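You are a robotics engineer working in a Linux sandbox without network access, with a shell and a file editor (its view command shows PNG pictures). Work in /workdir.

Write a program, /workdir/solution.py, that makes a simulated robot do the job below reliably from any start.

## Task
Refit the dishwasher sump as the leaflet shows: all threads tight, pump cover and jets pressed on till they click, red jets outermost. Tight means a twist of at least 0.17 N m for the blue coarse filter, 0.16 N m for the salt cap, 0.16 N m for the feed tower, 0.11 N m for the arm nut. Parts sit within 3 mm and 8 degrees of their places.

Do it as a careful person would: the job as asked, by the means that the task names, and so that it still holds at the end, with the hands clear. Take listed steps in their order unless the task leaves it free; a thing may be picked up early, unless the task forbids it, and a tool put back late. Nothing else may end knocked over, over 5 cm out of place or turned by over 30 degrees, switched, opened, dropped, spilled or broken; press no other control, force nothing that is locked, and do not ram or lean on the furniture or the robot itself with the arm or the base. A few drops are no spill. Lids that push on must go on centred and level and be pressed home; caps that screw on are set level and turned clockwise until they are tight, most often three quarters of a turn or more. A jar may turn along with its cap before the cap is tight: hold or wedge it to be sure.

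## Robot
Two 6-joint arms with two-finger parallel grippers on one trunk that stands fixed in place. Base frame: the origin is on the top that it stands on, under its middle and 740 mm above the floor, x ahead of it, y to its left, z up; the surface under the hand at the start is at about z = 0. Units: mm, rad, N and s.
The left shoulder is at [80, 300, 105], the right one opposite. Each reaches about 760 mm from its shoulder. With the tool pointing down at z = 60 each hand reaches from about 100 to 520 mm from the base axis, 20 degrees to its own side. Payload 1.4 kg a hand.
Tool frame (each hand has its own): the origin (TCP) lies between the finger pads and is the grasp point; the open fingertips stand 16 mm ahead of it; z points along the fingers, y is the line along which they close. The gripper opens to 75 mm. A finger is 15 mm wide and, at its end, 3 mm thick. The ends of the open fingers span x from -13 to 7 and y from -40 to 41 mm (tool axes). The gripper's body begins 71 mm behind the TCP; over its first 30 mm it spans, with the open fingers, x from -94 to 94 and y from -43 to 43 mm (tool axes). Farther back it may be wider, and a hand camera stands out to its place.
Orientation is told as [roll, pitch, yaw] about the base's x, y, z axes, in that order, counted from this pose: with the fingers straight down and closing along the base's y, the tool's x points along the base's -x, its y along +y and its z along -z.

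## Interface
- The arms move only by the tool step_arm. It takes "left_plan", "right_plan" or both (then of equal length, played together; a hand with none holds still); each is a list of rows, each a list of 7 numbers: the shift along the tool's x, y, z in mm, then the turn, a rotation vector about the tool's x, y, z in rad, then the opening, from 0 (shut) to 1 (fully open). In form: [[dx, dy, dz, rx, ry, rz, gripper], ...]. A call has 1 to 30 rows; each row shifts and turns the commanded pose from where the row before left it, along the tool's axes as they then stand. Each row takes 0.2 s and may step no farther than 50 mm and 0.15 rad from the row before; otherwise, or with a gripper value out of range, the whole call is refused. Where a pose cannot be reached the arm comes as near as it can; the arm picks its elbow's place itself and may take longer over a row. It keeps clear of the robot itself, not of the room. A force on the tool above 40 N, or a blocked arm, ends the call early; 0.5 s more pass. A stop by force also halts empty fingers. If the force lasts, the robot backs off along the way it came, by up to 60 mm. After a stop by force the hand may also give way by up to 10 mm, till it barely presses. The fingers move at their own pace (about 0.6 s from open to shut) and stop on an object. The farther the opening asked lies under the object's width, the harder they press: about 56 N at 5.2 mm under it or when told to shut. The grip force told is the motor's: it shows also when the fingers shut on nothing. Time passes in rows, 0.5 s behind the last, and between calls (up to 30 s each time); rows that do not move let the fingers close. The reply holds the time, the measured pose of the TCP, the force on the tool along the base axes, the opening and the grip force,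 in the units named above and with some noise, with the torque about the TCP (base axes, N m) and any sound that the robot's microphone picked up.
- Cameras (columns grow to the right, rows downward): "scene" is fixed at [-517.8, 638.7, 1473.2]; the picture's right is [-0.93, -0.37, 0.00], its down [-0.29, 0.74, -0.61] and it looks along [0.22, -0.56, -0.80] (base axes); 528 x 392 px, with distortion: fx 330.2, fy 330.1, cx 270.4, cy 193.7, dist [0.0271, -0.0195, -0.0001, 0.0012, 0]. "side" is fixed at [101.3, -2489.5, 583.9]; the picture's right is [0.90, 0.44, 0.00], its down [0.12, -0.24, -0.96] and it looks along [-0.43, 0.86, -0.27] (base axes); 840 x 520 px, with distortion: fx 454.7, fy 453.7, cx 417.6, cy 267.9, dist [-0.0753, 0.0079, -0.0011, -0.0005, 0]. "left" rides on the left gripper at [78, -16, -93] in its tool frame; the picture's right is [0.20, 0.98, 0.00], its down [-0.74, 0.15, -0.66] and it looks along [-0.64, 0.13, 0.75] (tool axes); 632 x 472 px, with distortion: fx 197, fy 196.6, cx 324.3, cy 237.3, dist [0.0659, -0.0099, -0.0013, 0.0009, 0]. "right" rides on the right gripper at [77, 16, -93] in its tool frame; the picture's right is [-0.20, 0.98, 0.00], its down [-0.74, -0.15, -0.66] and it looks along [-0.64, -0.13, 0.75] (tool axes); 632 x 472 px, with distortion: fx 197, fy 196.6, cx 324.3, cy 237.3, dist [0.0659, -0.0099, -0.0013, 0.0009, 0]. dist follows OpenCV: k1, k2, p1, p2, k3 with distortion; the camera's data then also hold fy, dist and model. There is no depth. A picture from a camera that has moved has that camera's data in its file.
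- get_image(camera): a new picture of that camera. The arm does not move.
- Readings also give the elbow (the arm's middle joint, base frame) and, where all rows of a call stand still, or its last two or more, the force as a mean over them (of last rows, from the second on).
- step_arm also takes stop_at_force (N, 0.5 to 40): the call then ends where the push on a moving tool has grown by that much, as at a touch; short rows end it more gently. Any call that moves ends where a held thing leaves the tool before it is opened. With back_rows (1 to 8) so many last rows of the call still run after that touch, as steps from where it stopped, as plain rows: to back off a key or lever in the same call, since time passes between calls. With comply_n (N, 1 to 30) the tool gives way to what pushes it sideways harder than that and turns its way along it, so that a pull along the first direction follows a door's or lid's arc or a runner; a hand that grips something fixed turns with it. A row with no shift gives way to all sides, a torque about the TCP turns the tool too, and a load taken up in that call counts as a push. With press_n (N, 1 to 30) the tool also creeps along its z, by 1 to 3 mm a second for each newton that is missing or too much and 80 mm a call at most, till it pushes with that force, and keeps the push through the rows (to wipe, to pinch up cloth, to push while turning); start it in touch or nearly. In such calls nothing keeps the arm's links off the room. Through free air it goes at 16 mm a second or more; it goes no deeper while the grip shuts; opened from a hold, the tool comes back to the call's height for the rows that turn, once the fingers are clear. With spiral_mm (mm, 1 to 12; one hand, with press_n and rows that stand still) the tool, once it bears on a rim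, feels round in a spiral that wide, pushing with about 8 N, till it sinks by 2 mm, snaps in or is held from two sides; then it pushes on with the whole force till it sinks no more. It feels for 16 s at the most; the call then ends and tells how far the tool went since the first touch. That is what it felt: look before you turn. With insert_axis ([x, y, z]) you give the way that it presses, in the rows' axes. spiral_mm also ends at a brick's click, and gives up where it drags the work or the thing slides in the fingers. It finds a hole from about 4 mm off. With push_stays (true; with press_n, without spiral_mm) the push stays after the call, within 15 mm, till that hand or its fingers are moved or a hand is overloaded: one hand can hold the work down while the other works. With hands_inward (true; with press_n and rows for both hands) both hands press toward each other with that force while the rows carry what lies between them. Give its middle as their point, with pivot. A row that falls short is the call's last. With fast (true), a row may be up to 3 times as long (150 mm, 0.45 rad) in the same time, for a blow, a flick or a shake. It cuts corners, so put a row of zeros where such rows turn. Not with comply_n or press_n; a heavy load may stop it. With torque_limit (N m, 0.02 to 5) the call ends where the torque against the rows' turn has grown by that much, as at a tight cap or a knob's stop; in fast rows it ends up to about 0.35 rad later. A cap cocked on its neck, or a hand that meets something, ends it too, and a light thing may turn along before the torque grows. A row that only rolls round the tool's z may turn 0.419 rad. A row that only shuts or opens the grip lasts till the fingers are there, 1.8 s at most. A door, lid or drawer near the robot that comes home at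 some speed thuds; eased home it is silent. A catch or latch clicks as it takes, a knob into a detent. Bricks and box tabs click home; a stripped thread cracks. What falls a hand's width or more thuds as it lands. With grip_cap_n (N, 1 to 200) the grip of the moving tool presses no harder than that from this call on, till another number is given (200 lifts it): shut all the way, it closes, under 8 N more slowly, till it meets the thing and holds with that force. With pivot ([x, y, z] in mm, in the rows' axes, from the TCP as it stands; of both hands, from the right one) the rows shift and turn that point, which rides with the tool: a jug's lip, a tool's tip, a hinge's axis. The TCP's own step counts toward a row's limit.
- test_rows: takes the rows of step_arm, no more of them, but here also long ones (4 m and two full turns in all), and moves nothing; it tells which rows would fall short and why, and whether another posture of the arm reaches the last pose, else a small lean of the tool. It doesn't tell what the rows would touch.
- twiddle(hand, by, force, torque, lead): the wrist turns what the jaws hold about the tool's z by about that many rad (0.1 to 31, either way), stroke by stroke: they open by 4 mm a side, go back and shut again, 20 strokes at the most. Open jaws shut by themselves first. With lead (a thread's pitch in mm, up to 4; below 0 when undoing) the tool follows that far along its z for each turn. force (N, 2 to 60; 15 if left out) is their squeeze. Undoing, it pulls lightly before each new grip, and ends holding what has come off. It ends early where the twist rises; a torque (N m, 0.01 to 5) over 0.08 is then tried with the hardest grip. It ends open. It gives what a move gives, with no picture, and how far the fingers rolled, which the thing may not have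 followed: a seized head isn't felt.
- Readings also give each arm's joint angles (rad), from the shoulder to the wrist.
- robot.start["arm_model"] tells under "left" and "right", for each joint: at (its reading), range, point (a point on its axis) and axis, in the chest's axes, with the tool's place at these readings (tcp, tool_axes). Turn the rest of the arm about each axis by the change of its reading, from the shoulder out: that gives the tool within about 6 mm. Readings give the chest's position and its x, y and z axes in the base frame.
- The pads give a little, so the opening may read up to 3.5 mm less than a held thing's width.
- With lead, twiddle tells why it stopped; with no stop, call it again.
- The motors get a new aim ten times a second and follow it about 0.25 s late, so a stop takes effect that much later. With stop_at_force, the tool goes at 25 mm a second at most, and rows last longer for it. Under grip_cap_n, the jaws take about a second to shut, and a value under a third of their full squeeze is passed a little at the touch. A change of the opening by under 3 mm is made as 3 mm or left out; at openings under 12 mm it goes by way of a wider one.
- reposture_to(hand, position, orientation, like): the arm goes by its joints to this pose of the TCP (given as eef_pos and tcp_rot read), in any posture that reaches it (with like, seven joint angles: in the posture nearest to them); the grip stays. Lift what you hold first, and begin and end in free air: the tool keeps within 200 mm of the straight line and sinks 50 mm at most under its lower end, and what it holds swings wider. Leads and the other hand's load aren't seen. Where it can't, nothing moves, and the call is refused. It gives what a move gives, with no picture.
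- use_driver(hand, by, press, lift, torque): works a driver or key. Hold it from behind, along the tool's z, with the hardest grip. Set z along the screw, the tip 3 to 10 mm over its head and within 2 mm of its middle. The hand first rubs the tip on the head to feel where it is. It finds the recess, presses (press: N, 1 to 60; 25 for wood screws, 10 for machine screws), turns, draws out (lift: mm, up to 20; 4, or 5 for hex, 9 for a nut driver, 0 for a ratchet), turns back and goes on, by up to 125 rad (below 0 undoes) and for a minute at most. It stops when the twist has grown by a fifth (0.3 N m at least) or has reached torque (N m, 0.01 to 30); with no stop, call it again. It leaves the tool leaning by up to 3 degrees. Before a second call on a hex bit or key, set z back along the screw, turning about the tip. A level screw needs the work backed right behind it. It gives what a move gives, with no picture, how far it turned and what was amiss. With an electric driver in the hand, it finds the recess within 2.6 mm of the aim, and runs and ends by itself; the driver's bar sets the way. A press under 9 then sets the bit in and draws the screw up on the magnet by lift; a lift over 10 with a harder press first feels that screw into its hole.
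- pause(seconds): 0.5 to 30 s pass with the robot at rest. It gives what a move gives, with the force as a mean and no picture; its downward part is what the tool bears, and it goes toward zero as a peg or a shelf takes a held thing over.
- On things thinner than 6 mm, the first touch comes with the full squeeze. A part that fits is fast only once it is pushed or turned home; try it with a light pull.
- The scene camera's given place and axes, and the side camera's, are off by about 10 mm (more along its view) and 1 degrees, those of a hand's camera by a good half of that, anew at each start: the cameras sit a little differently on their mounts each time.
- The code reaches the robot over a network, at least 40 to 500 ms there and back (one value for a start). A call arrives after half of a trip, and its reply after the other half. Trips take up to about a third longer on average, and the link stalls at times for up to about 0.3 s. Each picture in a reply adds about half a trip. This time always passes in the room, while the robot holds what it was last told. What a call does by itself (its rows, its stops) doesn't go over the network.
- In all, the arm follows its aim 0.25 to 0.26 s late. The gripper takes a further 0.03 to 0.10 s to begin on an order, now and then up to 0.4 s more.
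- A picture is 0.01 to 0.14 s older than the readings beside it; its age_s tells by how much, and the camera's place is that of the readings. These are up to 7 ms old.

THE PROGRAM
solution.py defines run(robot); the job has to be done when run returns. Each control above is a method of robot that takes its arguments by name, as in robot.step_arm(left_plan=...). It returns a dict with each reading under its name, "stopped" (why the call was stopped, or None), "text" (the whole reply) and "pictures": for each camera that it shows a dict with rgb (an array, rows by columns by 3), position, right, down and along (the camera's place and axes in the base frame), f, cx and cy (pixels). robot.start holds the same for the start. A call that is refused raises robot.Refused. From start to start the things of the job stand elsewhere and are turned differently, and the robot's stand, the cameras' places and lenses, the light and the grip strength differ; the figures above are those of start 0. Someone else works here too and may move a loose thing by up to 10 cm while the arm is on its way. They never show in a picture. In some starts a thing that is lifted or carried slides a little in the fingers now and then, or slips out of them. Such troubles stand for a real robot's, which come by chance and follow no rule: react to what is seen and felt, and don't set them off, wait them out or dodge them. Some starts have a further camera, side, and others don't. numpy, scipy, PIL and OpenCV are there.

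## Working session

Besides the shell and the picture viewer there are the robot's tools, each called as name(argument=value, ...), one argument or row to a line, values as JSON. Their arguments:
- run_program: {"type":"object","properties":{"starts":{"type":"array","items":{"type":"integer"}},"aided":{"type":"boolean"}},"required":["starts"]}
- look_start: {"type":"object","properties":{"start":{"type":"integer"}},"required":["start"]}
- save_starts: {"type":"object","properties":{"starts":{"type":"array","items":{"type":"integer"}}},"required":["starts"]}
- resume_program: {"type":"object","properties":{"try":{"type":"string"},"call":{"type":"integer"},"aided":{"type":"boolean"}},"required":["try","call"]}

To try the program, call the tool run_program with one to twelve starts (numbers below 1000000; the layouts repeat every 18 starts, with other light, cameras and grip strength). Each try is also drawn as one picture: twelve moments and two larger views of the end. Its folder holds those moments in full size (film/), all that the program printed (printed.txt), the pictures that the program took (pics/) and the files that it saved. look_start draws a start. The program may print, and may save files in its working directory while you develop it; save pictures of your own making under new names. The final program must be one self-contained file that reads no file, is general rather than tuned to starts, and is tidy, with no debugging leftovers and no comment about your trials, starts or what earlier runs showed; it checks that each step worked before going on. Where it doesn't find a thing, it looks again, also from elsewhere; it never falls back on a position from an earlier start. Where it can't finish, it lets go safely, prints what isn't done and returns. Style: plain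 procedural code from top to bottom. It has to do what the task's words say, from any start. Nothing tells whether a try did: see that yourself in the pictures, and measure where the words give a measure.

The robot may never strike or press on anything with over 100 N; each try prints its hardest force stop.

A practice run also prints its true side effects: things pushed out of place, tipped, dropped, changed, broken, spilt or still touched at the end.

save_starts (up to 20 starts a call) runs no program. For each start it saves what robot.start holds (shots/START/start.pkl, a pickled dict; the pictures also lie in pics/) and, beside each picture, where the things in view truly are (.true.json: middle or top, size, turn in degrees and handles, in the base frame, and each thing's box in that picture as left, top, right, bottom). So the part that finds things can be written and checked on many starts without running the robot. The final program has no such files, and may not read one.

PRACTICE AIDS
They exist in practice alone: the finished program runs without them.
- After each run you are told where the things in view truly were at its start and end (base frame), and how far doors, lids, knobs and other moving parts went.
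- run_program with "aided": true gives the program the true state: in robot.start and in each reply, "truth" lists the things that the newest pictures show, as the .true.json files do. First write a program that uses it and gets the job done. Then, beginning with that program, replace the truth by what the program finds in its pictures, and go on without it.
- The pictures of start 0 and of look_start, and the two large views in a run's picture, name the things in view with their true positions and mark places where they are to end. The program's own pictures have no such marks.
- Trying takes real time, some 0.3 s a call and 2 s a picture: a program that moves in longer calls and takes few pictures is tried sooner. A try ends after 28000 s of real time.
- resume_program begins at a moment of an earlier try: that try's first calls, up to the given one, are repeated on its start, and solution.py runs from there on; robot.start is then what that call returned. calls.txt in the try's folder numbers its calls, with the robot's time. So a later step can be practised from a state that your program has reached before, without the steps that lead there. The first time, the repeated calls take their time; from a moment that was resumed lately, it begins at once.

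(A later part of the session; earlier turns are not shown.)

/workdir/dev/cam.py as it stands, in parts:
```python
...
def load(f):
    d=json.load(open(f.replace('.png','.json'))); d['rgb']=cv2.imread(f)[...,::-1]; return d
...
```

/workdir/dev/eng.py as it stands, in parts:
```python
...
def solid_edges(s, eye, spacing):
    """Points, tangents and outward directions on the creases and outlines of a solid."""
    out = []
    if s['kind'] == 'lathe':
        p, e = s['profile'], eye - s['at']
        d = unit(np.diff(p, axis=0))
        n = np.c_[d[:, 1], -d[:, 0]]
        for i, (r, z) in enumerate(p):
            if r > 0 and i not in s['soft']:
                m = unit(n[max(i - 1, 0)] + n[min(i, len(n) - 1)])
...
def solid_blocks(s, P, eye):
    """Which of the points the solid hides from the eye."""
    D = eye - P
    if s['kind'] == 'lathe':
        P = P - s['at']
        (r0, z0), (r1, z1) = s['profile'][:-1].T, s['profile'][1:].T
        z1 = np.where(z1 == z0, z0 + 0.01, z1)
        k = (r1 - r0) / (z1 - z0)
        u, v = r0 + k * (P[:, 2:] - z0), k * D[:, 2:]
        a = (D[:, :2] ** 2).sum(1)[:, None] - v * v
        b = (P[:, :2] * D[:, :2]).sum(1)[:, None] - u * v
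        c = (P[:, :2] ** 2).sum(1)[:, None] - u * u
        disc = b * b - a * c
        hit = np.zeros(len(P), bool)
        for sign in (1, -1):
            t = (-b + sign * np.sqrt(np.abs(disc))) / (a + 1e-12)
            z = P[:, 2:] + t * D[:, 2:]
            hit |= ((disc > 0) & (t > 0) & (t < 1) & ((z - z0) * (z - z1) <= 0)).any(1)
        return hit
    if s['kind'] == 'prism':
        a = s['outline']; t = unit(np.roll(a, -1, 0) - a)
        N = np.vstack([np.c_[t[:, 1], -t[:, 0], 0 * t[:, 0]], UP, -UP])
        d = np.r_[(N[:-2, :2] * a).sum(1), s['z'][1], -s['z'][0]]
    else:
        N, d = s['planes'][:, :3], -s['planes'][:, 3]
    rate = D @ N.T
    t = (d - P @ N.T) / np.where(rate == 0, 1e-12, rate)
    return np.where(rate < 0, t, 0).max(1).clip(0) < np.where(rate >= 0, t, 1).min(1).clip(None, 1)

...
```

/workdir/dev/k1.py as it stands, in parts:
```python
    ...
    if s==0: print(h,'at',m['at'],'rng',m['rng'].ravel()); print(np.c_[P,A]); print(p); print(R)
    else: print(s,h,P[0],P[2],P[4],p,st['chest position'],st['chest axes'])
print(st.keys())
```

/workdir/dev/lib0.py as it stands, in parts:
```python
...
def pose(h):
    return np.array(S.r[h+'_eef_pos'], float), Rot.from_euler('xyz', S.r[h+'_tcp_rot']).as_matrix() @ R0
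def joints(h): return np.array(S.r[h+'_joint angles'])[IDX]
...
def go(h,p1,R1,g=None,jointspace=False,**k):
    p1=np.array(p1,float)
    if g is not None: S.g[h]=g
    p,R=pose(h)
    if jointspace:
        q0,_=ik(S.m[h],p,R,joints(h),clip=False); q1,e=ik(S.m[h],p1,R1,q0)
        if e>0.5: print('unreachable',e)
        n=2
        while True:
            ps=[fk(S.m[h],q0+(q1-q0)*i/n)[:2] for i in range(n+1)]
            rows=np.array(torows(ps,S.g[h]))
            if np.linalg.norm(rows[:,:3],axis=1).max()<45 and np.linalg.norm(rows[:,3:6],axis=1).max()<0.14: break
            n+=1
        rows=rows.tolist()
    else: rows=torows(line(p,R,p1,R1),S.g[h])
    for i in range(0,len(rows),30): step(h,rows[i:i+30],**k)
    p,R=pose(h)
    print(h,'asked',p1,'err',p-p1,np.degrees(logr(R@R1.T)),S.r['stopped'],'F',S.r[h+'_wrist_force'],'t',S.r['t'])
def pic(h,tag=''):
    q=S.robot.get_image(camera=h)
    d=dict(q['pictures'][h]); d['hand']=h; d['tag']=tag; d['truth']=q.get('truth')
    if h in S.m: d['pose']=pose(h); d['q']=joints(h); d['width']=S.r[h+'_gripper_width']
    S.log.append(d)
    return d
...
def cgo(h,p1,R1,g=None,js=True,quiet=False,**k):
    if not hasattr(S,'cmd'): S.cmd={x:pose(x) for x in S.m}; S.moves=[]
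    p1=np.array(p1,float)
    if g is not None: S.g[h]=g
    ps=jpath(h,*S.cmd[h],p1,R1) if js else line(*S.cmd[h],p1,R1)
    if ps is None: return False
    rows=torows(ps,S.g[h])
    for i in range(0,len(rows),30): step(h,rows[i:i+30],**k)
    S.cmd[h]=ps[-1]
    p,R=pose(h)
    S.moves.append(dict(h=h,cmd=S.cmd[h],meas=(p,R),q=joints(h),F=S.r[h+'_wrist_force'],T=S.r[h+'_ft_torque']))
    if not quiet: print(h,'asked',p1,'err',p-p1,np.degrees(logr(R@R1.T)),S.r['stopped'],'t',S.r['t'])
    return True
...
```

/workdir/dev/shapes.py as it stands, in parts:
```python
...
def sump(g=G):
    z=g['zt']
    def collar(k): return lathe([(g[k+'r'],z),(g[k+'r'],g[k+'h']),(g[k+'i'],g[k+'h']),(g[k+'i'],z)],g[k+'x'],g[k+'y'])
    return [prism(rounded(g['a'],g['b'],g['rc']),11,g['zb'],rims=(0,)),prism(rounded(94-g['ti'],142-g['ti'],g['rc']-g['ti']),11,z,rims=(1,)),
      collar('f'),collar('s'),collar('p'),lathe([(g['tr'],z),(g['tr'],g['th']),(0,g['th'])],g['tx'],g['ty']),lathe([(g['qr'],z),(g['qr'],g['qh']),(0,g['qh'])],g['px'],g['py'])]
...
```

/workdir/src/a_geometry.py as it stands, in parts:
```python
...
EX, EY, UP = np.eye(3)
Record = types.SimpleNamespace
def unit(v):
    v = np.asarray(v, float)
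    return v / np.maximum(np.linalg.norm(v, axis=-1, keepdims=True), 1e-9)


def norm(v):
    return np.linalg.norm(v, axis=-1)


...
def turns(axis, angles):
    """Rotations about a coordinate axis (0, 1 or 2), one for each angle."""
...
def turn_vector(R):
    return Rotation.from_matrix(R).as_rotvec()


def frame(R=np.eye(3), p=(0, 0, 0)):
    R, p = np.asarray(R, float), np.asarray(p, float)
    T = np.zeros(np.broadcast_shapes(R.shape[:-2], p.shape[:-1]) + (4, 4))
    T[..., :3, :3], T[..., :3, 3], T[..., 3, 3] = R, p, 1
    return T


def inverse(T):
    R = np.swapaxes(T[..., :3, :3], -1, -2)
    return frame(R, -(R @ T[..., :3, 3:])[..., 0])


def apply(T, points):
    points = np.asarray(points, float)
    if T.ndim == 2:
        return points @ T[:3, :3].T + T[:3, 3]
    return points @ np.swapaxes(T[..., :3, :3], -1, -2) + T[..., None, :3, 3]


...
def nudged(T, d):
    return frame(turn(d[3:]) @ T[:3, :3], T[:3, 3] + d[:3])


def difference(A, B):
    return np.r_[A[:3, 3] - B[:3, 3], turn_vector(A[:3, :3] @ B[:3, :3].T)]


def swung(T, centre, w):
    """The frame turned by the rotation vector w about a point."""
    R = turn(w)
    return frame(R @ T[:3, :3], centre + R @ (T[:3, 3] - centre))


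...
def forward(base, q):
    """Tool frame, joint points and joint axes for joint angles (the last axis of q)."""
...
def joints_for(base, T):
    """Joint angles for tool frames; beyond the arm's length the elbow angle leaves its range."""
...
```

```bash
cd /workdir/dev; cat > k4.py <<'E'
import sys; sys.path.insert(0,'/workdir/src')
from a_geometry import *
import pickle
np.set_printoptions(precision=2,suppress=True,linewidth=200)
def tq(b,r,F,T):
    q=joints_for(b,r); _,P,A=forward(b,q); return np.cross(A,r[:3,3]-P)@np.array(F)/1000+A@np.array(T)
L=pickle.load(open('../runs/007_start0/log.pkl','rb')); b=np.array([60,300.1,0])
X=np.array([(joints_for(b,c)-joints_for(b,r),tq(b,r,F,T)) for tag,c,r,F,T,*_ in L[:62]])
def show(X):
    o=[]
    for j in range(6):
        k=np.abs(X[:,0,j])<.05
        c=np.polyfit(X[k,0,j],X[k,1,j],1); o.append('%6.1f %5.2f (%.3f)'%(*c,(X[k,1,j]-np.polyval(c,X[k,0,j])).std()))
    print(' | '.join(o))
show(X)
for s in [1,2,4,5,6,11,12,13]:
  D=pickle.load(open(f'../runs/006_start{s}/log.pkl','rb'))
  for h in ('left','right'):
    b=np.array([60,300.1 if h=='left' else -299.9,0]); f=lambda x:frame(x[1],x[0])
    show(np.array([(joints_for(b,f(x['cmd']))-joints_for(b,f(x['meas'])),tq(b,f(x['meas']),x['F'],x['T'])) for x in D['moves'] if x['h']==h]))
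b=np.array([60,300.1,0])
for tag,c,r,F,T,*_ in L[62:]: print(tag,tq(b,r,F,T),(joints_for(b,c)-joints_for(b,r))*1e3)
E
python3 k4.py
```

```text
 -16.1 -0.02 (0.145) |   15.7  0.02 (0.149) |  -42.2 -0.15 (0.313) |   26.2 -0.06 (0.245) |    5.8  0.01 (0.078) |   -4.4  0.00 (0.033)
  -9.6 -0.02 (0.145) |   20.3  0.13 (0.234) |  -46.5  0.24 (0.376) |   32.8  0.10 (0.320) |    6.2  0.01 (0.095) |   -2.3 -0.00 (0.036)
 -15.6  0.04 (0.155) |   16.3 -0.01 (0.262) |  -38.9 -0.27 (0.489) |   23.1 -0.08 (0.417) |    7.2  0.00 (0.094) |    0.5  0.00 (0.033)
  -7.9 -0.02 (0.155) |   18.7 -0.02 (0.209) |  -46.7 -0.11 (0.336) |   17.0  0.07 (0.419) |    6.3  0.00 (0.104) |   -2.8 -0.00 (0.041)
  -5.4 -0.06 (0.188) |   23.1  0.15 (0.250) |  -45.1  0.16 (0.462) |   26.9  0.09 (0.462) |    5.0  0.03 (0.094) |   -4.7 -0.01 (0.033)
  -6.3 -0.03 (0.193) |   18.9  0.13 (0.221) |  -40.7  0.05 (0.411) |   21.9  0.03 (0.389) |   10.0  0.02 (0.118) |   -2.9 -0.01 (0.050)
  -5.9 -0.02 (0.171) |   16.4  0.08 (0.194) |  -35.9  0.04 (0.378) |   22.2  0.06 (0.425) |    0.2  0.03 (0.092) |   -2.0 -0.01 (0.036)
   1.1 -0.02 (0.180) |   20.8  0.07 (0.309) |  -58.2  0.12 (0.438) |    1.2 -0.03 (0.553) |   -0.1  0.01 (0.115) |   -3.9 -0.00 (0.040)
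  -7.8 -0.02 (0.162) |   26.0 -0.04 (0.222) |  -47.8 -0.30 (0.468) |   30.5 -0.03 (0.452) |   -0.5  0.01 (0.098) |   -0.5  0.01 (0.042)
   0.8 -0.02 (0.158) |   20.7  0.02 (0.207) |  -50.6 -0.10 (0.420) |   28.7 -0.00 (0.395) |   -5.2  0.02 (0.083) |   -0.0 -0.01 (0.034)
  -4.1  0.02 (0.199) |   21.6  0.02 (0.240) |  -47.7 -0.04 (0.355) |   15.0  0.02 (0.390) |    4.7 -0.01 (0.102) |   -3.1 -0.00 (0.039)
  -7.3 -0.03 (0.119) |   20.3  0.01 (0.191) |  -44.2 -0.06 (0.388) |   13.2  0.09 (0.421) |    9.1  0.00 (0.064) |   -1.9 -0.01 (0.037)
  -2.2 -0.03 (0.110) |   13.7 -0.00 (0.262) |  -41.3 -0.10 (0.382) |   14.3 -0.02 (0.431) |   -1.0  0.02 (0.077) |   -2.7 -0.01 (0.030)
  -3.6  0.00 (0.197) |   12.9  0.00 (0.197) |  -30.8 -0.10 (0.421) |    9.9  0.04 (0.369) |   -1.4 -0.00 (0.124) |    2.5  0.01 (0.049)
  -4.1 -0.08 (0.175) |   21.7 -0.05 (0.189) |  -40.6 -0.20 (0.458) |   39.1 -0.05 (0.334) |    0.3  0.05 (0.086) |    0.0 -0.01 (0.030)
  -2.3 -0.01 (0.135) |    0.2 -0.02 (0.191) |   -9.2  0.15 (0.507) |   -3.6 -0.01 (0.367) |    0.0  0.03 (0.125) |   -0.8 -0.02 (0.044)
   0.3 -0.03 (0.158) |   17.9 -0.01 (0.202) |  -42.5 -0.18 (0.437) |    8.0  0.05 (0.451) |    2.6  0.03 (0.111) |    2.3 -0.01 (0.042)
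 [-0.16 -0.15  0.07  0.18  0.04 -0.02] [ 3.77  8.34  3.12 -3.17  7.21  1.79]
touch [-0.23  0.11  0.49  0.36  0.11 -0.03] [  -0.33   64.85   74.78 -130.52    2.53   -0.2 ]
still [-0.32  0.01  0.03 -0.    0.15 -0.05] [   0.58   66.64   72.77 -128.24    3.73    0.7 ]
still [-0.1  -0.22 -0.26 -0.12  0.03 -0.02] [   0.58   66.64   72.77 -128.24    3.73    0.7 ]
up [-0.34  0.25 -0.02 -0.19  0.16 -0.03] [   0.89   48.8    64.49 -129.1     4.9     0.66]
up [-0.13  0.45  0.64  0.25  0.06 -0.04] [   0.61   49.25   69.   -128.09    4.15    2.38]
press [-0.32 -0.63 -0.1   0.31  0.14 -0.03] [  1.61   2.18  60.62 -51.65   3.43  -0.23]
still [-0.09 -0.7  -0.42  0.09  0.02 -0.01] [ -0.07   2.43  60.75 -52.03   3.53   0.07]
still [-0.18 -0.96 -0.74 -0.03  0.08 -0.06] [ -0.07   2.43  60.75 -52.03   3.53   0.07]
up [ 0.06  0.34  0.35  0.07 -0.07  0.05] [ -0.04 -14.99  39.3  -19.19   2.78   0.03]
up [ 0.16  0.55  0.54  0.09 -0.12  0.05] [ -0.47 -24.85  40.64 -27.7    2.35  -0.6 ]
plain [ 0.19 -2.85 -1.82  0.19 -0.09  0.02] [ -0.07  21.57  79.3  -90.76   2.57   0.06]
plain [ 0.13 -4.33 -3.11  0.02 -0.09 -0.01] [  -0.07   27.59   85.04 -102.52    2.57    0.06]
plain [-0.15 -4.5  -2.8   0.38  0.08 -0.04] [  -1.32   35.14   87.78 -110.76    3.41   -0.15]
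plain [ 0.08 -4.78 -2.98  0.4  -0.05 -0.02] [  -0.34   44.82   88.49 -117.17    3.24   -0.11]
plain [ 0.15 -5.54 -3.13  0.72 -0.09  0.06] [  -0.67   52.41   91.98 -125.24    3.01   -0.39]
up [-0.03  0.1  -0.04 -0.16  0.01  0.04] [  2.79 -33.43  47.24 -22.72   2.59   0.65]
```

```bash
cd /workdir/src; cat > b_shapes.py <<'E'
from a_geometry import *
from scipy.spatial import ConvexHull

# ---------------------------------------------------------------- shapes (mm)


def lathe(profile, x=0., y=0., smooth=()):
    """A turned solid from (radius, height) corners; the smooth ones show no edge."""
    return Record(kind="lathe", profile=np.array(profile, float), at=np.array([x, y, 0.]), smooth=smooth)


def hull(points, edges=()):
    """A convex solid, with the straight edges of it that pictures show."""
    points = np.array(points, float)
    return Record(kind="hull", points=points, at=points.mean(0), edges=np.array(edges, float).reshape(-1, 2, 3),
                  planes=np.unique(ConvexHull(points).equations.round(6), axis=0))


def prism(outline, bottom, top, rims):
    rings = [[(x, y, z) for x, y in outline] for z in (bottom, top)]
    return hull(rings[0] + rings[1], [(rings[k][i - 1], rings[k][i]) for k in rims for i in range(len(outline))])


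def rounded(a, b, r):
    return [(sx * (a - r) + r * np.cos(t), sy * (b - r) + r * np.sin(t))
            for k, (sx, sy) in enumerate([(1, 1), (-1, 1), (-1, -1), (1, -1)])
            for t in np.radians(90 * k + np.arange(0, 91, 15))]


def box(low, high):
    return hull([(x, y, z) for x in (low[0], high[0]) for y in (low[1], high[1]) for z in (low[2], high[2])])


BOARD_TOP, PLATE_TOP = 11., 34.8
FILTER_SEAT, SALT_SEAT, PUMP_SEAT, TOWER_SEAT = (-18.1, 82.1), (36.1, -100.4), (-52.2, -52.4), (22.1, 0.)


def collar(seat, outer, inner, top):
    return lathe([(outer, PLATE_TOP), (outer, top), (inner, top), (inner, PLATE_TOP)], *seat)


def stud(radius, bottom, top, x=0., y=0.):
    return lathe([(radius, bottom), (radius, top), (0, top)], x, y)


SUMP = [prism(rounded(94, 142, 31), BOARD_TOP, 31, [0]), prism(rounded(90.3, 138.3, 27.3), BOARD_TOP, PLATE_TOP, [1]),
        collar(FILTER_SEAT, 26.4, 23.4, 49.6), collar(SALT_SEAT, 21.9, 18.2, 47.8), collar(PUMP_SEAT, 21.9, 19.1, 45.9),
        stud(12.9, PLATE_TOP, 47.5, *TOWER_SEAT), stud(2.9, PLATE_TOP, 52.5, *PUMP_SEAT)]

NIPPLES = (-125.4, -68.2, 68.2, 125.4)
WING = np.array([(12, -17.8), (140, -11.6), (148, -5.5), (148, 5.5), (140, 11.6), (12, 17.8)])
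SHAPES = {
    "sieve": [lathe([(26.6, 0), (52, 0), (52, 2.2), (29.7, 2.2), (29.7, 15.7), (26.6, 15.7), (26.6, 0)], smooth=[6])],
    "strainer": [lathe([(0, 0), (18.1, 0), (18.1, 24.9), (14.7, 24.9), (14.7, 4), (0, 4)])],
    "impeller": [lathe([(0, 0), (17.1, 0), (17.1, 3.5), (7, 3.5), (7, 27), (0, 27)])],
    "fine filter": [lathe([(19.4, 0), (22.8, 0), (22.8, 8), (22.8, 34.7), (22.8, 42), (19.4, 42), (19.4, 34.7), (19.4, 0)],
                          smooth=[7])],
    "pump cover": [lathe([(0, 0), (25.4, 0), (25.4, 30.3), (23.2, 33), (0, 33)])],
    "salt cap": [lathe([(0, 0), (26, 0), (26, 28.7), (24, 31), (9, 31), (0, 31)])],
    "coarse filter": [lathe([(0, 0), (19, 0), (19, 40.7), (24.8, 40.7), (24.8, 52), (0, 52)])],
    "tower": [lathe([(0, 12), (13, 12), (13, 0), (18, 0), (18, 15.5), (15.2, 22.7), (15.2, 58), (16.9, 58), (16.9, 62.3),
                     (8, 62.3), (8, 104), (0, 104)], smooth=[1])],
    "ring": [lathe([(8, 0), (16.1, 0), (16.1, 8.9), (8, 8.9), (8, 0)], smooth=[4])],
    "spray arm": [lathe([(7.9, 0), (23.1, 0), (23.1, 18.2), (7.9, 18.2), (7.9, 0)], smooth=[4]),
                  prism(WING, 0, 15.7, [0, 1]), prism(-WING, 0, 15.7, [0, 1])] + [stud(3.8, 15.7, 24.5, x) for x in NIPPLES],
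    "nut": [lathe([(0, 0), (15, 0), (15, 16.7), (12.1, 20), (0, 20)])],
    "jet": [lathe([(0, 10), (4, 10), (4, 0), (7.7, 0), (7.7, 13.5), (3.6, 18), (1.7, 18), (0, 18)], smooth=[1])],
}

# The right hand's fingers in its tool frame, y counted outward from each pad; the left hand is its mirror image.
FINGER_LINES = np.array([
    [(7.8, 2.5, 12.4), (7.9, 7.2, -14.7), (8.3, 24.2, -56.2), (8.6, 23.9, -64.3), (7.2, .3, 12.3), (7, .8, -10),
     (7, 3.1, -50), (7.6, 3.2, -63.6), (-4.8, .1, 11), (-16.2, -.1, -4.3), (-46.6, 2, -37.2)],
    [(8.1, 1.2, 12.1), (8.6, 5.7, -15), (8.3, 21.2, -50.8), (6.6, 23.2, -62.4), (5.6, .1, 14.6), (6.3, 1, -10),
     (6.7, 3.2, -50), (8.2, 3.2, -62.7), (-4.5, -.2, 14.1), (-17.9, 0, -.8), (-48.6, 2.1, -35.3)]])
FINGER_EDGES = [(0, 1), (1, 2), (2, 3), (0, 4), (5, 6), (8, 9), (9, 10)]


def finger_wires(width, mirror):
    edges = []
    for lines, side, extra in zip(FINGER_LINES, (1, -1), ((3, 7), (4, 8))):
        corners = (lines + (0, width / 2, 0)) * (1, side * mirror, 1)
        edges += [corners[[i, j]] for i, j in FINGER_EDGES + [extra]]
    return [Record(kind="wires", edges=np.array(edges), at=np.zeros(3))]


def gripper_solids(width):
    """What of the gripper can hide things from its camera."""
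    sections = [(15.5, -6, 0, 3), (-14.7, -29, 0.3, 8), (-54, -70, 2, 25.5), (-70, -80, 2, 25.5)]
    solids = [box((-94, -50, -110), (10, 50, -60))]
    for side in (1, -1):
        rings = [[(x, side * (y + width / 2), z) for x in (back, 9) for y in (inner, outer)]
                 for z, back, inner, outer in sections]
        solids += [hull(rings[0] + rings[1]), hull(rings[1] + rings[2] + rings[3])]
    return solids
E
cat > c_vision.py <<'E'
from b_shapes import *

# ---------------------------------------------------------------- pictures


def make_view(picture, T, blockers=()):
    rgb = np.ascontiguousarray(picture["rgb"])
    return Record(rgb=rgb, T=T, blockers=list(blockers), slopes=None, colours=None,
                  f=np.array([picture["f"], picture.get("fy", picture["f"])]), c=np.array([picture["cx"], picture["cy"]]),
                  dist=np.array(picture.get("dist", np.zeros(5)), float),
                  tone=cv2.GaussianBlur(np.log(rgb.astype(np.float32) + 40), (0, 0), 0.6))


def project(view, P):
    X = (np.asarray(P, float) - view.T[:3, 3]) @ view.T[:3, :3]
    depth = np.maximum(X[..., 2], 1e-3)
    x, y = X[..., 0] / depth, X[..., 1] / depth
    r2 = np.minimum(x * x + y * y, 5)
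    k1, k2, p1, p2, k3 = view.dist
    s = 1 + r2 * (k1 + r2 * (k2 + r2 * k3))
    uv = np.stack([x * s + 2 * p1 * x * y + p2 * (r2 + 2 * x * x), y * s + p1 * (r2 + 2 * y * y) + 2 * p2 * x * y], -1)
    return np.where(X[..., 2:] > 5, uv * view.f + view.c, -999.).clip(-999, 1999)


def rays(view, uv):
    K = np.array([[view.f[0], 0, view.c[0]], [0, view.f[1], view.c[1]], [0, 0, 1]])
    xy = cv2.undistortPointsIter(np.asarray(uv, float).reshape(-1, 1, 2), K, view.dist, None, None, (3, 30, 1e-7))
    return unit(np.c_[xy[:, 0], np.ones(len(xy))] @ view.T[:3, :3].T)


def in_picture(view, uv, margin=4):
    height, width = view.rgb.shape[:2]
    return (uv > margin).all(-1) & (uv[..., 0] < width - 1 - margin) & (uv[..., 1] < height - 1 - margin)


def solid_edges(solid, eye, spacing):
    """Points, tangents and outward directions on the creases and outlines of a solid."""
    if solid.kind != "lathe":
        if not len(solid.edges):
            return [np.zeros((0, 3))] * 3
        a, b = solid.edges[:, 0], solid.edges[:, 1]
        ends = np.cumsum(norm(b - a))
        along = np.arange(spacing / 2, ends[-1], spacing * (2 if solid.kind == "hull" else 1))
        i = np.searchsorted(ends, along)
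        tangent = unit(b - a)[i]
        P = b[i] - tangent * (ends[i] - along)[:, None]
        return P, tangent, np.cross(tangent, UP) + np.sign(P[:, 2:] - solid.at[2]) * UP
    found, profile, e = [], solid.profile, eye - solid.at
    normals = unit(np.diff(profile, axis=0))[:, ::-1] * (1, -1)
    for i, (r, z) in enumerate(profile):
        if r > 0 and i not in solid.smooth:
            m = unit(normals[max(i - 1, 0)] + normals[min(i, len(normals) - 1)])
            a = np.linspace(0, 2 * np.pi, int(min(max(6.3 * r / spacing, 14), 90)), endpoint=False)
            u = np.stack([np.cos(a), np.sin(a), 0 * a], 1)
            found.append((solid.at + r * u + z * UP, u[:, [1, 0, 2]] * (-1, 1, 0), m[0] * u + m[1] * UP))
    for (r0, z0), (r1, z1), (nr, nz) in zip(profile, profile[1:], normals):
        c = (r0 - nz / nr * (e[2] - z0)) / max(np.hypot(e[0], e[1]), 1e-6) if nr > 0.3 and abs(z1 - z0) > 1.5 else 1
        if abs(c) < 1:
            for a in np.arctan2(e[1], e[0]) + np.arccos(c) * np.array([1, -1]):
                u = np.array([np.cos(a), np.sin(a), 0])
                A, D = r0 * u + z0 * UP, (r1 - r0) * u + (z1 - z0) * UP
                k = int(np.sqrt(max(D @ D - (D @ unit(e - A)) ** 2, 0)) / spacing + 0.7)
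                t = (np.arange(k)[:, None] + 0.5) / max(k, 1)
                found.append((solid.at + A + t * D, 0 * t + unit(D), 0 * t + nr * u + nz * UP))
    return [np.vstack(x) for x in zip(*found)]


def solid_hides(solid, P, eye):
    """Which of the points the solid hides from the eye."""
    D = eye - P
    if solid.kind == "wires":
        return np.zeros(len(P), bool)
    if solid.kind == "hull":
        rate = D @ solid.planes[:, :3].T
        t = -(P @ solid.planes[:, :3].T + solid.planes[:, 3]) / np.where(rate == 0, 1e-12, rate)
        return np.where(rate < 0, t, 0).max(1).clip(0) < np.where(rate >= 0, t, 1).min(1).clip(None, 1)
    P = P - solid.at
    (r0, z0), (r1, z1) = solid.profile[:-1].T, solid.profile[1:].T
    z1 = np.where(z1 == z0, z0 + 0.01, z1)
    slope = (r1 - r0) / (z1 - z0)
    u, v = r0 + slope * (P[:, 2:] - z0), slope * D[:, 2:]
    a = (D[:, :2] ** 2).sum(1)[:, None] - v * v
    b = (P[:, :2] * D[:, :2]).sum(1)[:, None] - u * v
    square = b * b - a * ((P[:, :2] ** 2).sum(1)[:, None] - u * u)
    t = (-b + np.array([1, -1])[:, None, None] * np.sqrt(np.abs(square))) / (a + 1e-12)
    z = P[:, 2:] + t * D[:, 2:]
    return ((square > 0) & (t > 0) & (t < 1) & ((z - z0) * (z - z1) <= 0)).any((0, 2))


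def solid_size(solid):
    """Radius of a ball round the solid's reference point that holds all of it."""
    if solid.kind == "lathe":
        return norm(solid.profile).max()
    return norm(solid.points - solid.at).max() if solid.kind == "hull" else 0.


def unhidden(P, eye, bodies):
    """Which points no body, a (shape, pose) pair, hides from the eye."""
    seen = np.ones(len(P), bool)
    if not len(P):
        return seen
    middle = P.mean(0)
    spread, way = norm(P - middle).max(), eye - middle
    for shape, T in bodies:
        for solid in shape:
            offset = apply(T, solid.at) - middle
            if norm(offset - way * np.clip(offset @ way / (way @ way), 0, 1)) < spread + solid_size(solid) and seen.any():
                seen[seen] = ~solid_hides(solid, (P[seen] - T[:3, 3]) @ T[:3, :3], (eye - T[:3, 3]) @ T[:3, :3])
    return seen


def visible_edges(view, shape, T, others=(), pixels=3.):
    """Edge points and tangents, in the shape's frame, that the view shows."""
    eye = (view.T[:3, 3] - T[:3, 3]) @ T[:3, :3]
    found = [solid_edges(s, eye, pixels * norm(eye - s.at) / view.f[0]) for s in shape]
    P, tangent, out = [np.vstack(x) for x in zip(*found)]
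    seen = in_picture(view, project(view, apply(T, P)))
    lifted = apply(T, P + 0.25 * out + 0.1 * unit(eye - P))
    seen[seen] = unhidden(lifted[seen], view.T[:3, 3], [(shape, T), *view.blockers, *others])
    return P[seen], tangent[seen]


def edge_geometry(view, T, P, tangent):
    """Picture places and normals of edge points, and how the pose moves them along those normals."""
    W = apply(T, P)
    uv = project(view, W + 0.05 * np.vstack([np.zeros(3), np.eye(3)])[:, None])
    flow = (uv[1:] - uv[0]) / 0.05
    d = unit(np.einsum("kn,kni->ni", T[:3, :3] @ tangent.T, flow))
    n = d[:, ::-1] * (-1, 1)
    G = (flow * n).sum(2).T
    return uv[0], n, np.c_[G, np.cross(W - T[:3, 3], G)]


def edge_profiles(view, uv, n, reach):
    s = np.arange(-reach - 1, reach + 1.01, 0.5)
    grid = (uv[:, None] + s[:, None] * n[:, None]).astype(np.float32)
    tone = cv2.remap(view.tone, grid[..., 0], grid[..., 1], cv2.INTER_LINEAR, borderMode=cv2.BORDER_REPLICATE)
    return norm(tone[:, 2:] - tone[:, :-2])


def strength(slope):
    slope = np.maximum(slope - 0.015, 0)
    return slope / (slope + 0.08)


def nearest_edges(slopes, reach):
    """Offset and weight of the best edge along each profile."""
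    s = np.arange(-reach, reach + 0.01, 0.5)
    a, b, c = slopes[:, :-2], slopes[:, 1:-1], slopes[:, 2:]
    offset = s + 0.25 * (a - c) / np.minimum(a - 2 * b + c, -1e-6)
    merit = ((b >= a) & (b > c) & (b > 0.025)) * b ** 0.3 * np.exp(-0.5 * (s / (0.6 * reach)) ** 2)
    i = np.arange(len(slopes)), merit.argmax(1)
    return np.where(merit[i] > 0, offset[i], 0), (merit[i] > 0) * strength(b[i])


def best_shift(view, uv, n, reach):
    """The shift in the picture that lays most edge points on like-directed edges, and its score."""
    if view.slopes is None:
        gx, gy = [cv2.Sobel(view.tone, -1, a, 1 - a, scale=0.125) for a in (1, 0)]
        xx, xy, yy = (gx * gx).sum(2), (gx * gy).sum(2), (gy * gy).sum(2)
        along = [cv2.sqrt(np.abs(xx * c * c + 2 * xy * c * s + yy * s * s))
                 for c, s in unit(turns(2, np.arange(8) * np.pi / 8)[:, :2, 0]).tolist()]
        clear = [np.maximum(along[k] - along[k - 4] - 0.01, 0) for k in range(8)]
        view.slopes = [np.pad((255 * cv2.GaussianBlur(g / (g + 0.06), (0, 0), 1.2)).astype(np.uint8), 64) for g in clear]
    kinds = np.round(np.arctan2(n[:, 1], n[:, 0]) * 8 / np.pi).astype(int) % 8
    total = np.zeros((2 * reach + 1,) * 2, np.int32)
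    for (u, v), k in zip(uv.round().astype(int) + 64 - reach, kinds):
        total += view.slopes[k][v:v + 2 * reach + 1, u:u + 2 * reach + 1]
    v, u = np.unravel_index(total.argmax(), total.shape)
    return np.array([u - reach, v - reach], float), total.max() / 255 / len(uv)


def search_edges(slopes, J, prior, off, reach, rng):
    """The small motion that puts most edge points on edges, by an annealed random search."""
    merit = strength(slopes) * (0.25 + 0.75 * slopes / (cv2.dilate(slopes, np.ones((1, 5))) + 1e-6)) ** 2
    cov = np.linalg.inv(J.T @ J / len(J) / (0.4 * reach) ** 2 + prior)
    mean, best, rows = np.zeros(6), np.zeros(6), np.arange(len(J)) * merit.shape[1]
    for _ in range(9):
        d = np.vstack([best, mean + rng.standard_normal((200, 6)) @ np.linalg.cholesky(cov).T])
        table = cv2.GaussianBlur(merit, (0, 1), max(0.8, 0.7 * np.sqrt(6 * np.mean((J @ cov) * J))))
        table[:, [0, -1]] = merit.mean()
        at = (d @ J.T * 2 + merit.shape[1] / 2).clip(0, merit.shape[1] - 1).astype(int)
        value = table.ravel()[at + rows].sum(1) - 0.5 * (((d + off) @ prior) * (d + off)).sum(1)
        top = d[np.argsort(-value)[:20]]
        cov, mean, best = 0.3 * cov + 0.7 * np.cov(top.T), top.mean(0), top[0]
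    return best


def fit(views, shape, T0, spread, others=(), shift=0, reaches=(4,), start=None, seed=0):
    """The pose near T0 that lays a shape's edges on those of the pictures.

    spread holds the prior's deviations or its information matrix. The score is the mean match, 0 to 1.
    """
    prior = np.diag(np.asarray(spread, float) ** -2) if np.ndim(spread) == 1 else spread
    T, rng = T0 if start is None else start, np.random.default_rng(seed)
    for stage, reach in [("shift", shift)] * bool(shift) + [("search", r) for r in reaches] + [("polish", 1.5)] * 2:
        edges = [(v, *visible_edges(v, shape, T, others)) for v in views]
        edges = [(v, *edge_geometry(v, T, P, tangent)) for v, P, tangent in edges if len(P) >= 8]
        if not edges:
            return Record(T=T, score=0., count=0, information=0 * prior)
        J, off = np.vstack([e[3] for e in edges]), difference(T, T0)
        if stage == "shift":
            goal = np.concatenate([n @ best_shift(v, uv, n, reach)[0] for v, uv, n, _ in edges])
            T = nudged(T, np.linalg.solve(0.05 * J.T @ J + prior, 0.05 * J.T @ goal - prior @ off))
            continue
        slopes = np.vstack([edge_profiles(v, uv, n, reach) for v, uv, n, _ in edges])
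        if stage == "search":
            T = nudged(T, search_edges(slopes, J, prior, off, reach, rng))
            continue
        goal, weight = nearest_edges(slopes, reach - 0.5 + 0.5)
        d = np.zeros(6)
        for _ in range(4):
            w = weight / (1 + ((goal - J @ d) / 0.6) ** 2)
            information = (J.T * w) @ J
            d = np.linalg.solve(information + prior, J.T @ (w * goal) - prior @ off)
        T = nudged(T, d)
    match = np.sqrt(weight) * np.exp(-0.5 * ((goal - J @ d) / 0.7) ** 2)
    return Record(T=T, score=float(match.mean()), count=len(J), information=information)
E
sed -i 's/nearest_edges(slopes, reach - 0.5 + 0.5)/nearest_edges(slopes, reach)/' c_vision.py
python3 - <<'E'
import numpy as np
reach=1.5
s=np.arange(-reach-1,reach+1.01,.5); print(len(s),len(s)-2,len(s)-4,len(np.arange(-reach,reach+.01,.5)))
E
```

```text
11 9 7 7
```

```bash
cd /workdir/src; cat > d_robot.py <<'E'
from c_vision import *

# ---------------------------------------------------------------- where the hands truly are

# An arm's errors: base shift and turn, joint offsets, sag under gravity, backlash, tool shift and turn,
# and a rest that changes with posture.
BASE, OFFSET, SAG, BACKLASH, TOOL, REST = [slice(6 * i, 6 * i + 6) for i in range(6)]
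ERROR_SPREAD = np.r_[20, 20, 6, .012, .012, .04, [.03] * 6, 1e-4, .018, .016, .04, .04, .01, [.001] * 6,
                     [1.5] * 3, [.006] * 3, [.45] * 3, [.0023] * 3]
FRICTION_LAG = np.array([.005, .010, .011, .008, .005, .003])


class Unfinished(Exception):
    """The job cannot go on."""


class Setback(Exception):
    """A step went wrong and has to be begun again."""


def read_pose(reply, hand):
    R = Rotation.from_euler("xyz", reply[hand + "_tcp_rot"]).as_matrix() @ np.diag([-1., 1., -1.])
    return frame(R, reply[hand + "_eef_pos"])


def new_arm(start, hand):
    side = 1 if hand == "left" else -1
    base = np.array([60., 300. * side + start["chest position"][1], 0.])
    q = joints_for(base, read_pose(start, hand))
    return Record(name=hand, side=side, base=base, q=q, aim=q, aim_checks=2, sense=np.zeros(6), opening=75., width=75.,
                  errors=np.zeros(36), cov=np.diag(ERROR_SPREAD ** 2), seen_q=q, mount=None, held=None,
                  force=np.zeros(3), torque=np.zeros(3))


def take_readings(arm, reply):
    q = joints_for(arm.base, read_pose(reply, arm.name))
    arm.sense = np.where(np.abs(q - arm.q) > .004, np.sign(q - arm.q), arm.sense)
    arm.q, arm.width = q, reply[arm.name + "_gripper_width"]
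    arm.force, arm.torque = np.array(reply[arm.name + "_wrist_force"]), np.array(reply[arm.name + "_ft_torque"])


def gravity_levers(arm, q):
    T, points, axes = forward(arm.base, q)
    weight = T[..., :3, 3] - T[..., :3, :3] @ (44, 0, 110)
    return (np.cross(weight[..., None, :] - points, -UP) * axes).sum(-1) / 1000


def joint_errors(arm, q):
    return arm.errors[OFFSET] + arm.errors[SAG] * gravity_levers(arm, q) + arm.errors[BACKLASH] * arm.sense


def end_errors(arm):
    """The base's and the tool's errors as frames."""
    foot = frame(p=arm.base)
    return nudged(foot, arm.errors[BASE]) @ inverse(foot), nudged(np.eye(4), arm.errors[TOOL] + arm.errors[REST])


def true_pose(arm, q=None):
    q = arm.q if q is None else q
    base, tool = end_errors(arm)
    return base @ forward(arm.base, q + joint_errors(arm, q))[0] @ tool


def joints_to(arm, T):
    """The joint readings at which the tool truly is at T."""
    base, tool = end_errors(arm)
    q = joints_for(arm.base, inverse(base) @ T @ inverse(tool))
    return q - joint_errors(arm, q - arm.errors[OFFSET])


def error_jacobian(arm, point):
    """How each error shifts and turns the hand, taken at a point."""
    def twists(axes, through):
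        return np.vstack([np.cross(axes, point - through).T, axes.T])

    def rigid(R, origin):
        return np.hstack([np.vstack([R, 0 * R]), twists(R.T, origin)])

    T, points, axes = forward(arm.base, arm.q + joint_errors(arm, arm.q))
    joints, tool = twists(axes, points), rigid(T[:3, :3], T[:3, 3])
    return np.hstack([rigid(np.eye(3), arm.base), joints, joints * gravity_levers(arm, arm.q), joints * arm.sense, tool, tool])


def calibrate_mount(arm, pictures):
    """Finds the camera's place on the hand from the open fingers, which stay sharp in the mean of its pictures."""
    first, pose = pictures[0]
    given = inverse(pose) @ frame(Rotation.from_matrix(np.array([first[k] for k in ("right", "down", "along")]).T).as_matrix(),
                                  first["position"])
    view = make_view({**first, "rgb": np.mean([p["rgb"] for p, _ in pictures], 0)}, np.eye(4))
    fingers, T0 = finger_wires(75, -arm.side), inverse(given)
    lever = np.eye(6)
    lever[:3, 3:] = np.cross(np.eye(3), -T0[:3, 3]).T
    prior = lever.T @ np.diag(np.r_[[6.] * 3, [.01] * 3] ** -2) @ lever
    best = max((fit([view], fingers, T0, prior, shift=shift, reaches=reaches, seed=seed)
                for seed in range(3) for shift, reaches in ((0, (18, 10, 5, 3)), (30, (12, 6, 3)))), key=lambda f: f.score)
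    arm.mount = inverse(best.T)
    return best.score


def locate_view(job, arm, view, learn=True):
    """Sets a view's place from the sump in it, and learns the arm's errors from that."""
    kept = np.ones(36)
    kept[REST] = np.exp(-norm(arm.q - arm.seen_q) ** 2 / 0.3 ** 2) * 0.9
    arm.errors, arm.seen_q = arm.errors * kept, arm.q
    arm.cov = arm.cov * np.outer(kept, kept) + np.diag((1 - kept ** 2) * ERROR_SPREAD ** 2)
    place_view(arm, view)
    H = -error_jacobian(arm, job.sump[:3, 3])
    cov = H @ arm.cov @ H.T
    G = error_jacobian(arm, view.T[:3, 3])
    doubt = np.sqrt(np.diag(G @ arm.cov @ G.T))
    pixels = view.f[0] * (norm(doubt[3:]) + norm(doubt[:3]) / 250)
    shift, reaches = (40, (14, 8, 4)) if pixels > 25 else (16, (8, 4)) if pixels > 7 else (0, (4,))
    found = fit([view], SUMP, job.sump, np.linalg.inv(2 * cov), bodies(job), shift, reaches)
    if found.count < 80 or found.score < 0.45:
        return found
    information, prior = 0.15 * found.information, np.linalg.inv(2 * cov)
    gain = arm.cov @ H.T @ np.linalg.inv(np.eye(6) + information @ cov)
    arm.errors = arm.errors + gain @ (0.15 * (found.information + prior) @ difference(found.T, job.sump))
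    if learn:
        arm.cov = arm.cov - gain @ information @ H @ arm.cov
    place_view(arm, view)
    return found


def place_view(arm, view):
    view.tool = true_pose(arm)
    view.T, view.blockers = view.tool @ arm.mount, [(gripper_solids(arm.width), view.tool)]


def bodies(job, without=None):
    """Shapes and poses of the parts whose places are known."""
    return [(part.shape, part.T) for part in job.parts if part.T is not None and part is not without]


def find_sump(job, sightings):
    """Tries places all along the bench against all views, then fits the best."""
    def merit(view, T):
        P, tangent = visible_edges(view, SUMP, T, pixels=5.)
        return len(P) * max(best_shift(view, *edge_geometry(view, T, P, tangent)[:2], 24)[1] - 0.25, 0) if len(P) > 50 else 0

    places = [frame(p=(x, y, 0)) for x in (350, 410) for y in range(-160, 361, 40)]
    merits = np.array([[merit(view, T) for _, view in sightings] for T in places])
    tries = []
    for i in np.argsort(-merits.sum(1))[:3]:
        for k in np.argsort(-merits[i])[:2]:
            view = sightings[k][1]
            found = fit([view], SUMP, places[i], [40, 40, 15, .06, .06, .08], shift=30, reaches=(14, 8, 4))
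            tries.append(((found.score - 0.35) * found.count, found, view))
    value, found, view = max(tries, key=lambda t: t[0])
    if found.score < 0.45:
        return None
    eye = view.T[:3, 3]
    job.sump = frame(p=swung(found.T, eye, turn_vector(found.T[:3, :3].T))[:3, 3] * (1, 1, 0))
    return found
E
cd ../dev; cat > c1.py <<'E'
import sys; sys.path.insert(0,'/workdir/src')
from d_robot import *
import pickle,time
np.set_printoptions(precision=2,suppress=True,linewidth=200)
def load(s,verbose=False):
    L=pickle.load(open(f'../runs/006_start{s}/log.pkl','rb'))['pics']; st=pickle.load(open(f'../shots/{s}/start.pkl','rb'))
    job=Record(parts=[],arms={h:new_arm(st,h) for h in ('left','right')}); t0=time.time(); sight=[]; o=[]
    for h,arm in job.arms.items():
        ps=[p for p in L if p['hand']==h and p['tag']=='survey']
        o.append(round(calibrate_mount(arm,[(p,frame(p['pose'][1],p['pose'][0])) for p in ps]),2))
    def setq(p):
        arm=job.arms[p['hand']]; q=joints_for(arm.base,frame(p['pose'][1],p['pose'][0])); arm.sense=np.where(abs(q-arm.q)>.004,np.sign(q-arm.q),arm.sense); arm.q=q; arm.width=p['width']; return arm
    for p in L:
        if p['tag']=='survey':
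            arm=setq(p); p['view']=v=make_view(p,np.eye(4)); place_view(arm,v); sight.append((arm,v))
    t1=time.time(); f=find_sump(job,sight); t2=time.time()
    print(s,o,'sump',job.sump[:3,3],[t['centre'] for t in pickle.load(open(f'../runs/006_start{s}/things.pkl','rb')) if 'sump' in t['name']],round(f.score,2),'t',round(t1-t0,1),round(t2-t1,1))
    sv=[p for p in L if p['tag']=='survey']
    sv.sort(key=lambda p:-len(visible_edges(p['view'],SUMP,job.sump)[0]))
    for p in sv+[p for p in L if p['tag'] not in('survey','fingers')]:
        arm=setq(p); v=p['view']=make_view(p,np.eye(4)); arm2=Record(**arm.__dict__); place_view(arm,v); T=v.T
        f=locate_view(job,arm,v)
        if verbose: print(p['hand'],p['tag'][:8],f.count,round(f.score,2),difference(v.T,T)*[1,1,1,57,57,57])
    if verbose: print('t',time.time()-t2)
    for p in L:
        if 'view' in p:
            arm=setq(p); p['f']=locate_view(job,arm,p['view'],learn=False) if p['tag']=='survey' else None
    return job,L
if __name__=='__main__':
    for s in sys.argv[1:]: load(int(s),len(sys.argv)<4)
E
python3 c1.py 14;  python3 c1.py 1 2 4 5 6 7 11 12 13 16 17
```

```text
14 [0.78, 0.85] sump [396.46 107.78   0.  ] [[400.0, 110.0, 32.0], [633.0, 103.0, 133.0]] 0.67 t 0.3 1.3
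left survey 377 0.67 [ 0.86  0.6   0.24  1.54 -1.24 -4.41]
right survey 303 0.69 [-11.65   8.14   2.12   0.75   0.41  -6.51]
left survey 313 0.71 [-7.1   6.1   0.48 -0.35  0.11  0.02]
left survey 193 0.68 [-0.17 -0.45 -0.27 -0.01 -0.   -0.05]
right survey 189 0.67 [ 7.77 -5.65 -3.03 -1.29 -0.9  -0.1 ]
left survey 233 0.7 [-0.4  -0.96 -0.7  -0.07 -0.06  0.02]
right survey 131 0.69 [ 1.87 -4.32  0.99 -0.35 -0.14 -0.01]
right survey 71 0.73 [ 0.02 -0.   -0.    0.   -0.01  0.03]
left survey 79 0.71 [-0.02 -0.01  0.06  0.    0.02  0.02]
left survey 0 0.0 [0. 0. 0. 0. 0. 0.]
right survey 0 0.0 [ 0. -0. -0. -0. -0.  0.]
right survey 0 0.0 [ 0. -0. -0.  0. -0.  0.]
left pump imp 267 0.72 [ 0.3  -0.72 -0.67  0.07 -0.    0.02]
left spray ar 410 0.7 [ 0.44 -0.19 -0.33 -0.03 -0.21  0.01]
left flat sie 109 0.73 [ 0.38  1.79 -0.88 -0.07 -0.04  0.04]
left yellow b 172 0.73 [-1.   -0.69 -0.34 -0.07  0.05 -0.1 ]
left fine fil 0 0.0 [ 0.15  0.07  0.09 -0.01 -0.03  0.06]
left arm nut 143 0.73 [-0.39 -0.13 -0.03 -0.06 -0.08 -0.04]
left feed tow 31 0.6 [ 0.11  0.02 -0.04  0.02  0.03  0.03]
left blue coa 0 0.0 [ 0.  0. -0.  0.  0.  0.]
right green je 0 0.0 [ 0.  0.  0.  0. -0.  0.]
right green je 0 0.0 [0. 0. 0. 0. 0. 0.]
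right red jet 0 0.0 [0. 0. 0. 0. 0. 0.]
right salt cap 103 0.75 [ 1.73 -0.12 -1.53  0.04 -0.02  0.02]
right salt str 227 0.67 [-0.32  3.36 -2.8  -0.13  0.2  -0.12]
right red jet 361 0.7 [-1.75 -0.54  0.17 -0.1  -0.12 -0.13]
right pump cov 0 0.0 [0.13 0.11 0.   0.01 0.01 0.01]
t 0.7292263507843018
1 [0.79, 0.82] sump [395.46 -32.62  -0.  ] [[400.0, -40.0, 32.0]] 0.61 t 0.3 1.3
2 [0.77, 0.79] sump [405.14 166.38   0.  ] [[400.0, 160.0, 32.0], [633.0, 160.0, 133.0]] 0.68 t 0.2 1.2
4 [0.76, 0.86] sump [403.63  62.48   0.  ] [[400.0, 60.0, 32.0], [633.0, 60.0, 133.0]] 0.67 t 0.2 1.2
5 [0.74, 0.84] sump [406.98 166.62   0.  ] [[400.0, 160.0, 32.0]] 0.65 t 0.2 1.2
6 [0.77, 0.85] sump [405.81  56.95  -0.  ] [[400.0, 60.0, 32.0], [634.0, 69.0, 133.0]] 0.66 t 0.2 1.2
7 [0.75, 0.85] sump [393.21  63.96  -0.  ] [[400.0, 60.0, 32.0], [623.0, 67.0, 133.0]] 0.68 t 0.2 1.2
11 [0.78, 0.87] sump [403.04   8.14   0.  ] [[400.0, 10.0, 32.0], [633.0, 10.0, 133.0]] 0.68 t 0.2 1.2
12 [0.75, 0.84] sump [401.76 161.89   0.  ] [[400.0, 160.0, 32.0], [628.0, 173.0, 133.0]] 0.62 t 0.2 1.2
13 [0.76, 0.87] sump [353.88 -37.55  -0.  ] [[570.0, -100.0, 133.0], [350.0, -40.0, 32.0]] 0.7 t 0.2 1.2
16 [0.82, 0.83] sump [397.87 260.44  -0.  ] [[400.0, 260.0, 32.0]] 0.71 t 0.2 1.2
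17 [0.74, 0.82] sump [402.02 258.84   0.  ] [[400.0, 260.0, 32.0], [620.0, 260.0, 133.0]] 0.65 t 0.2 1.2
```

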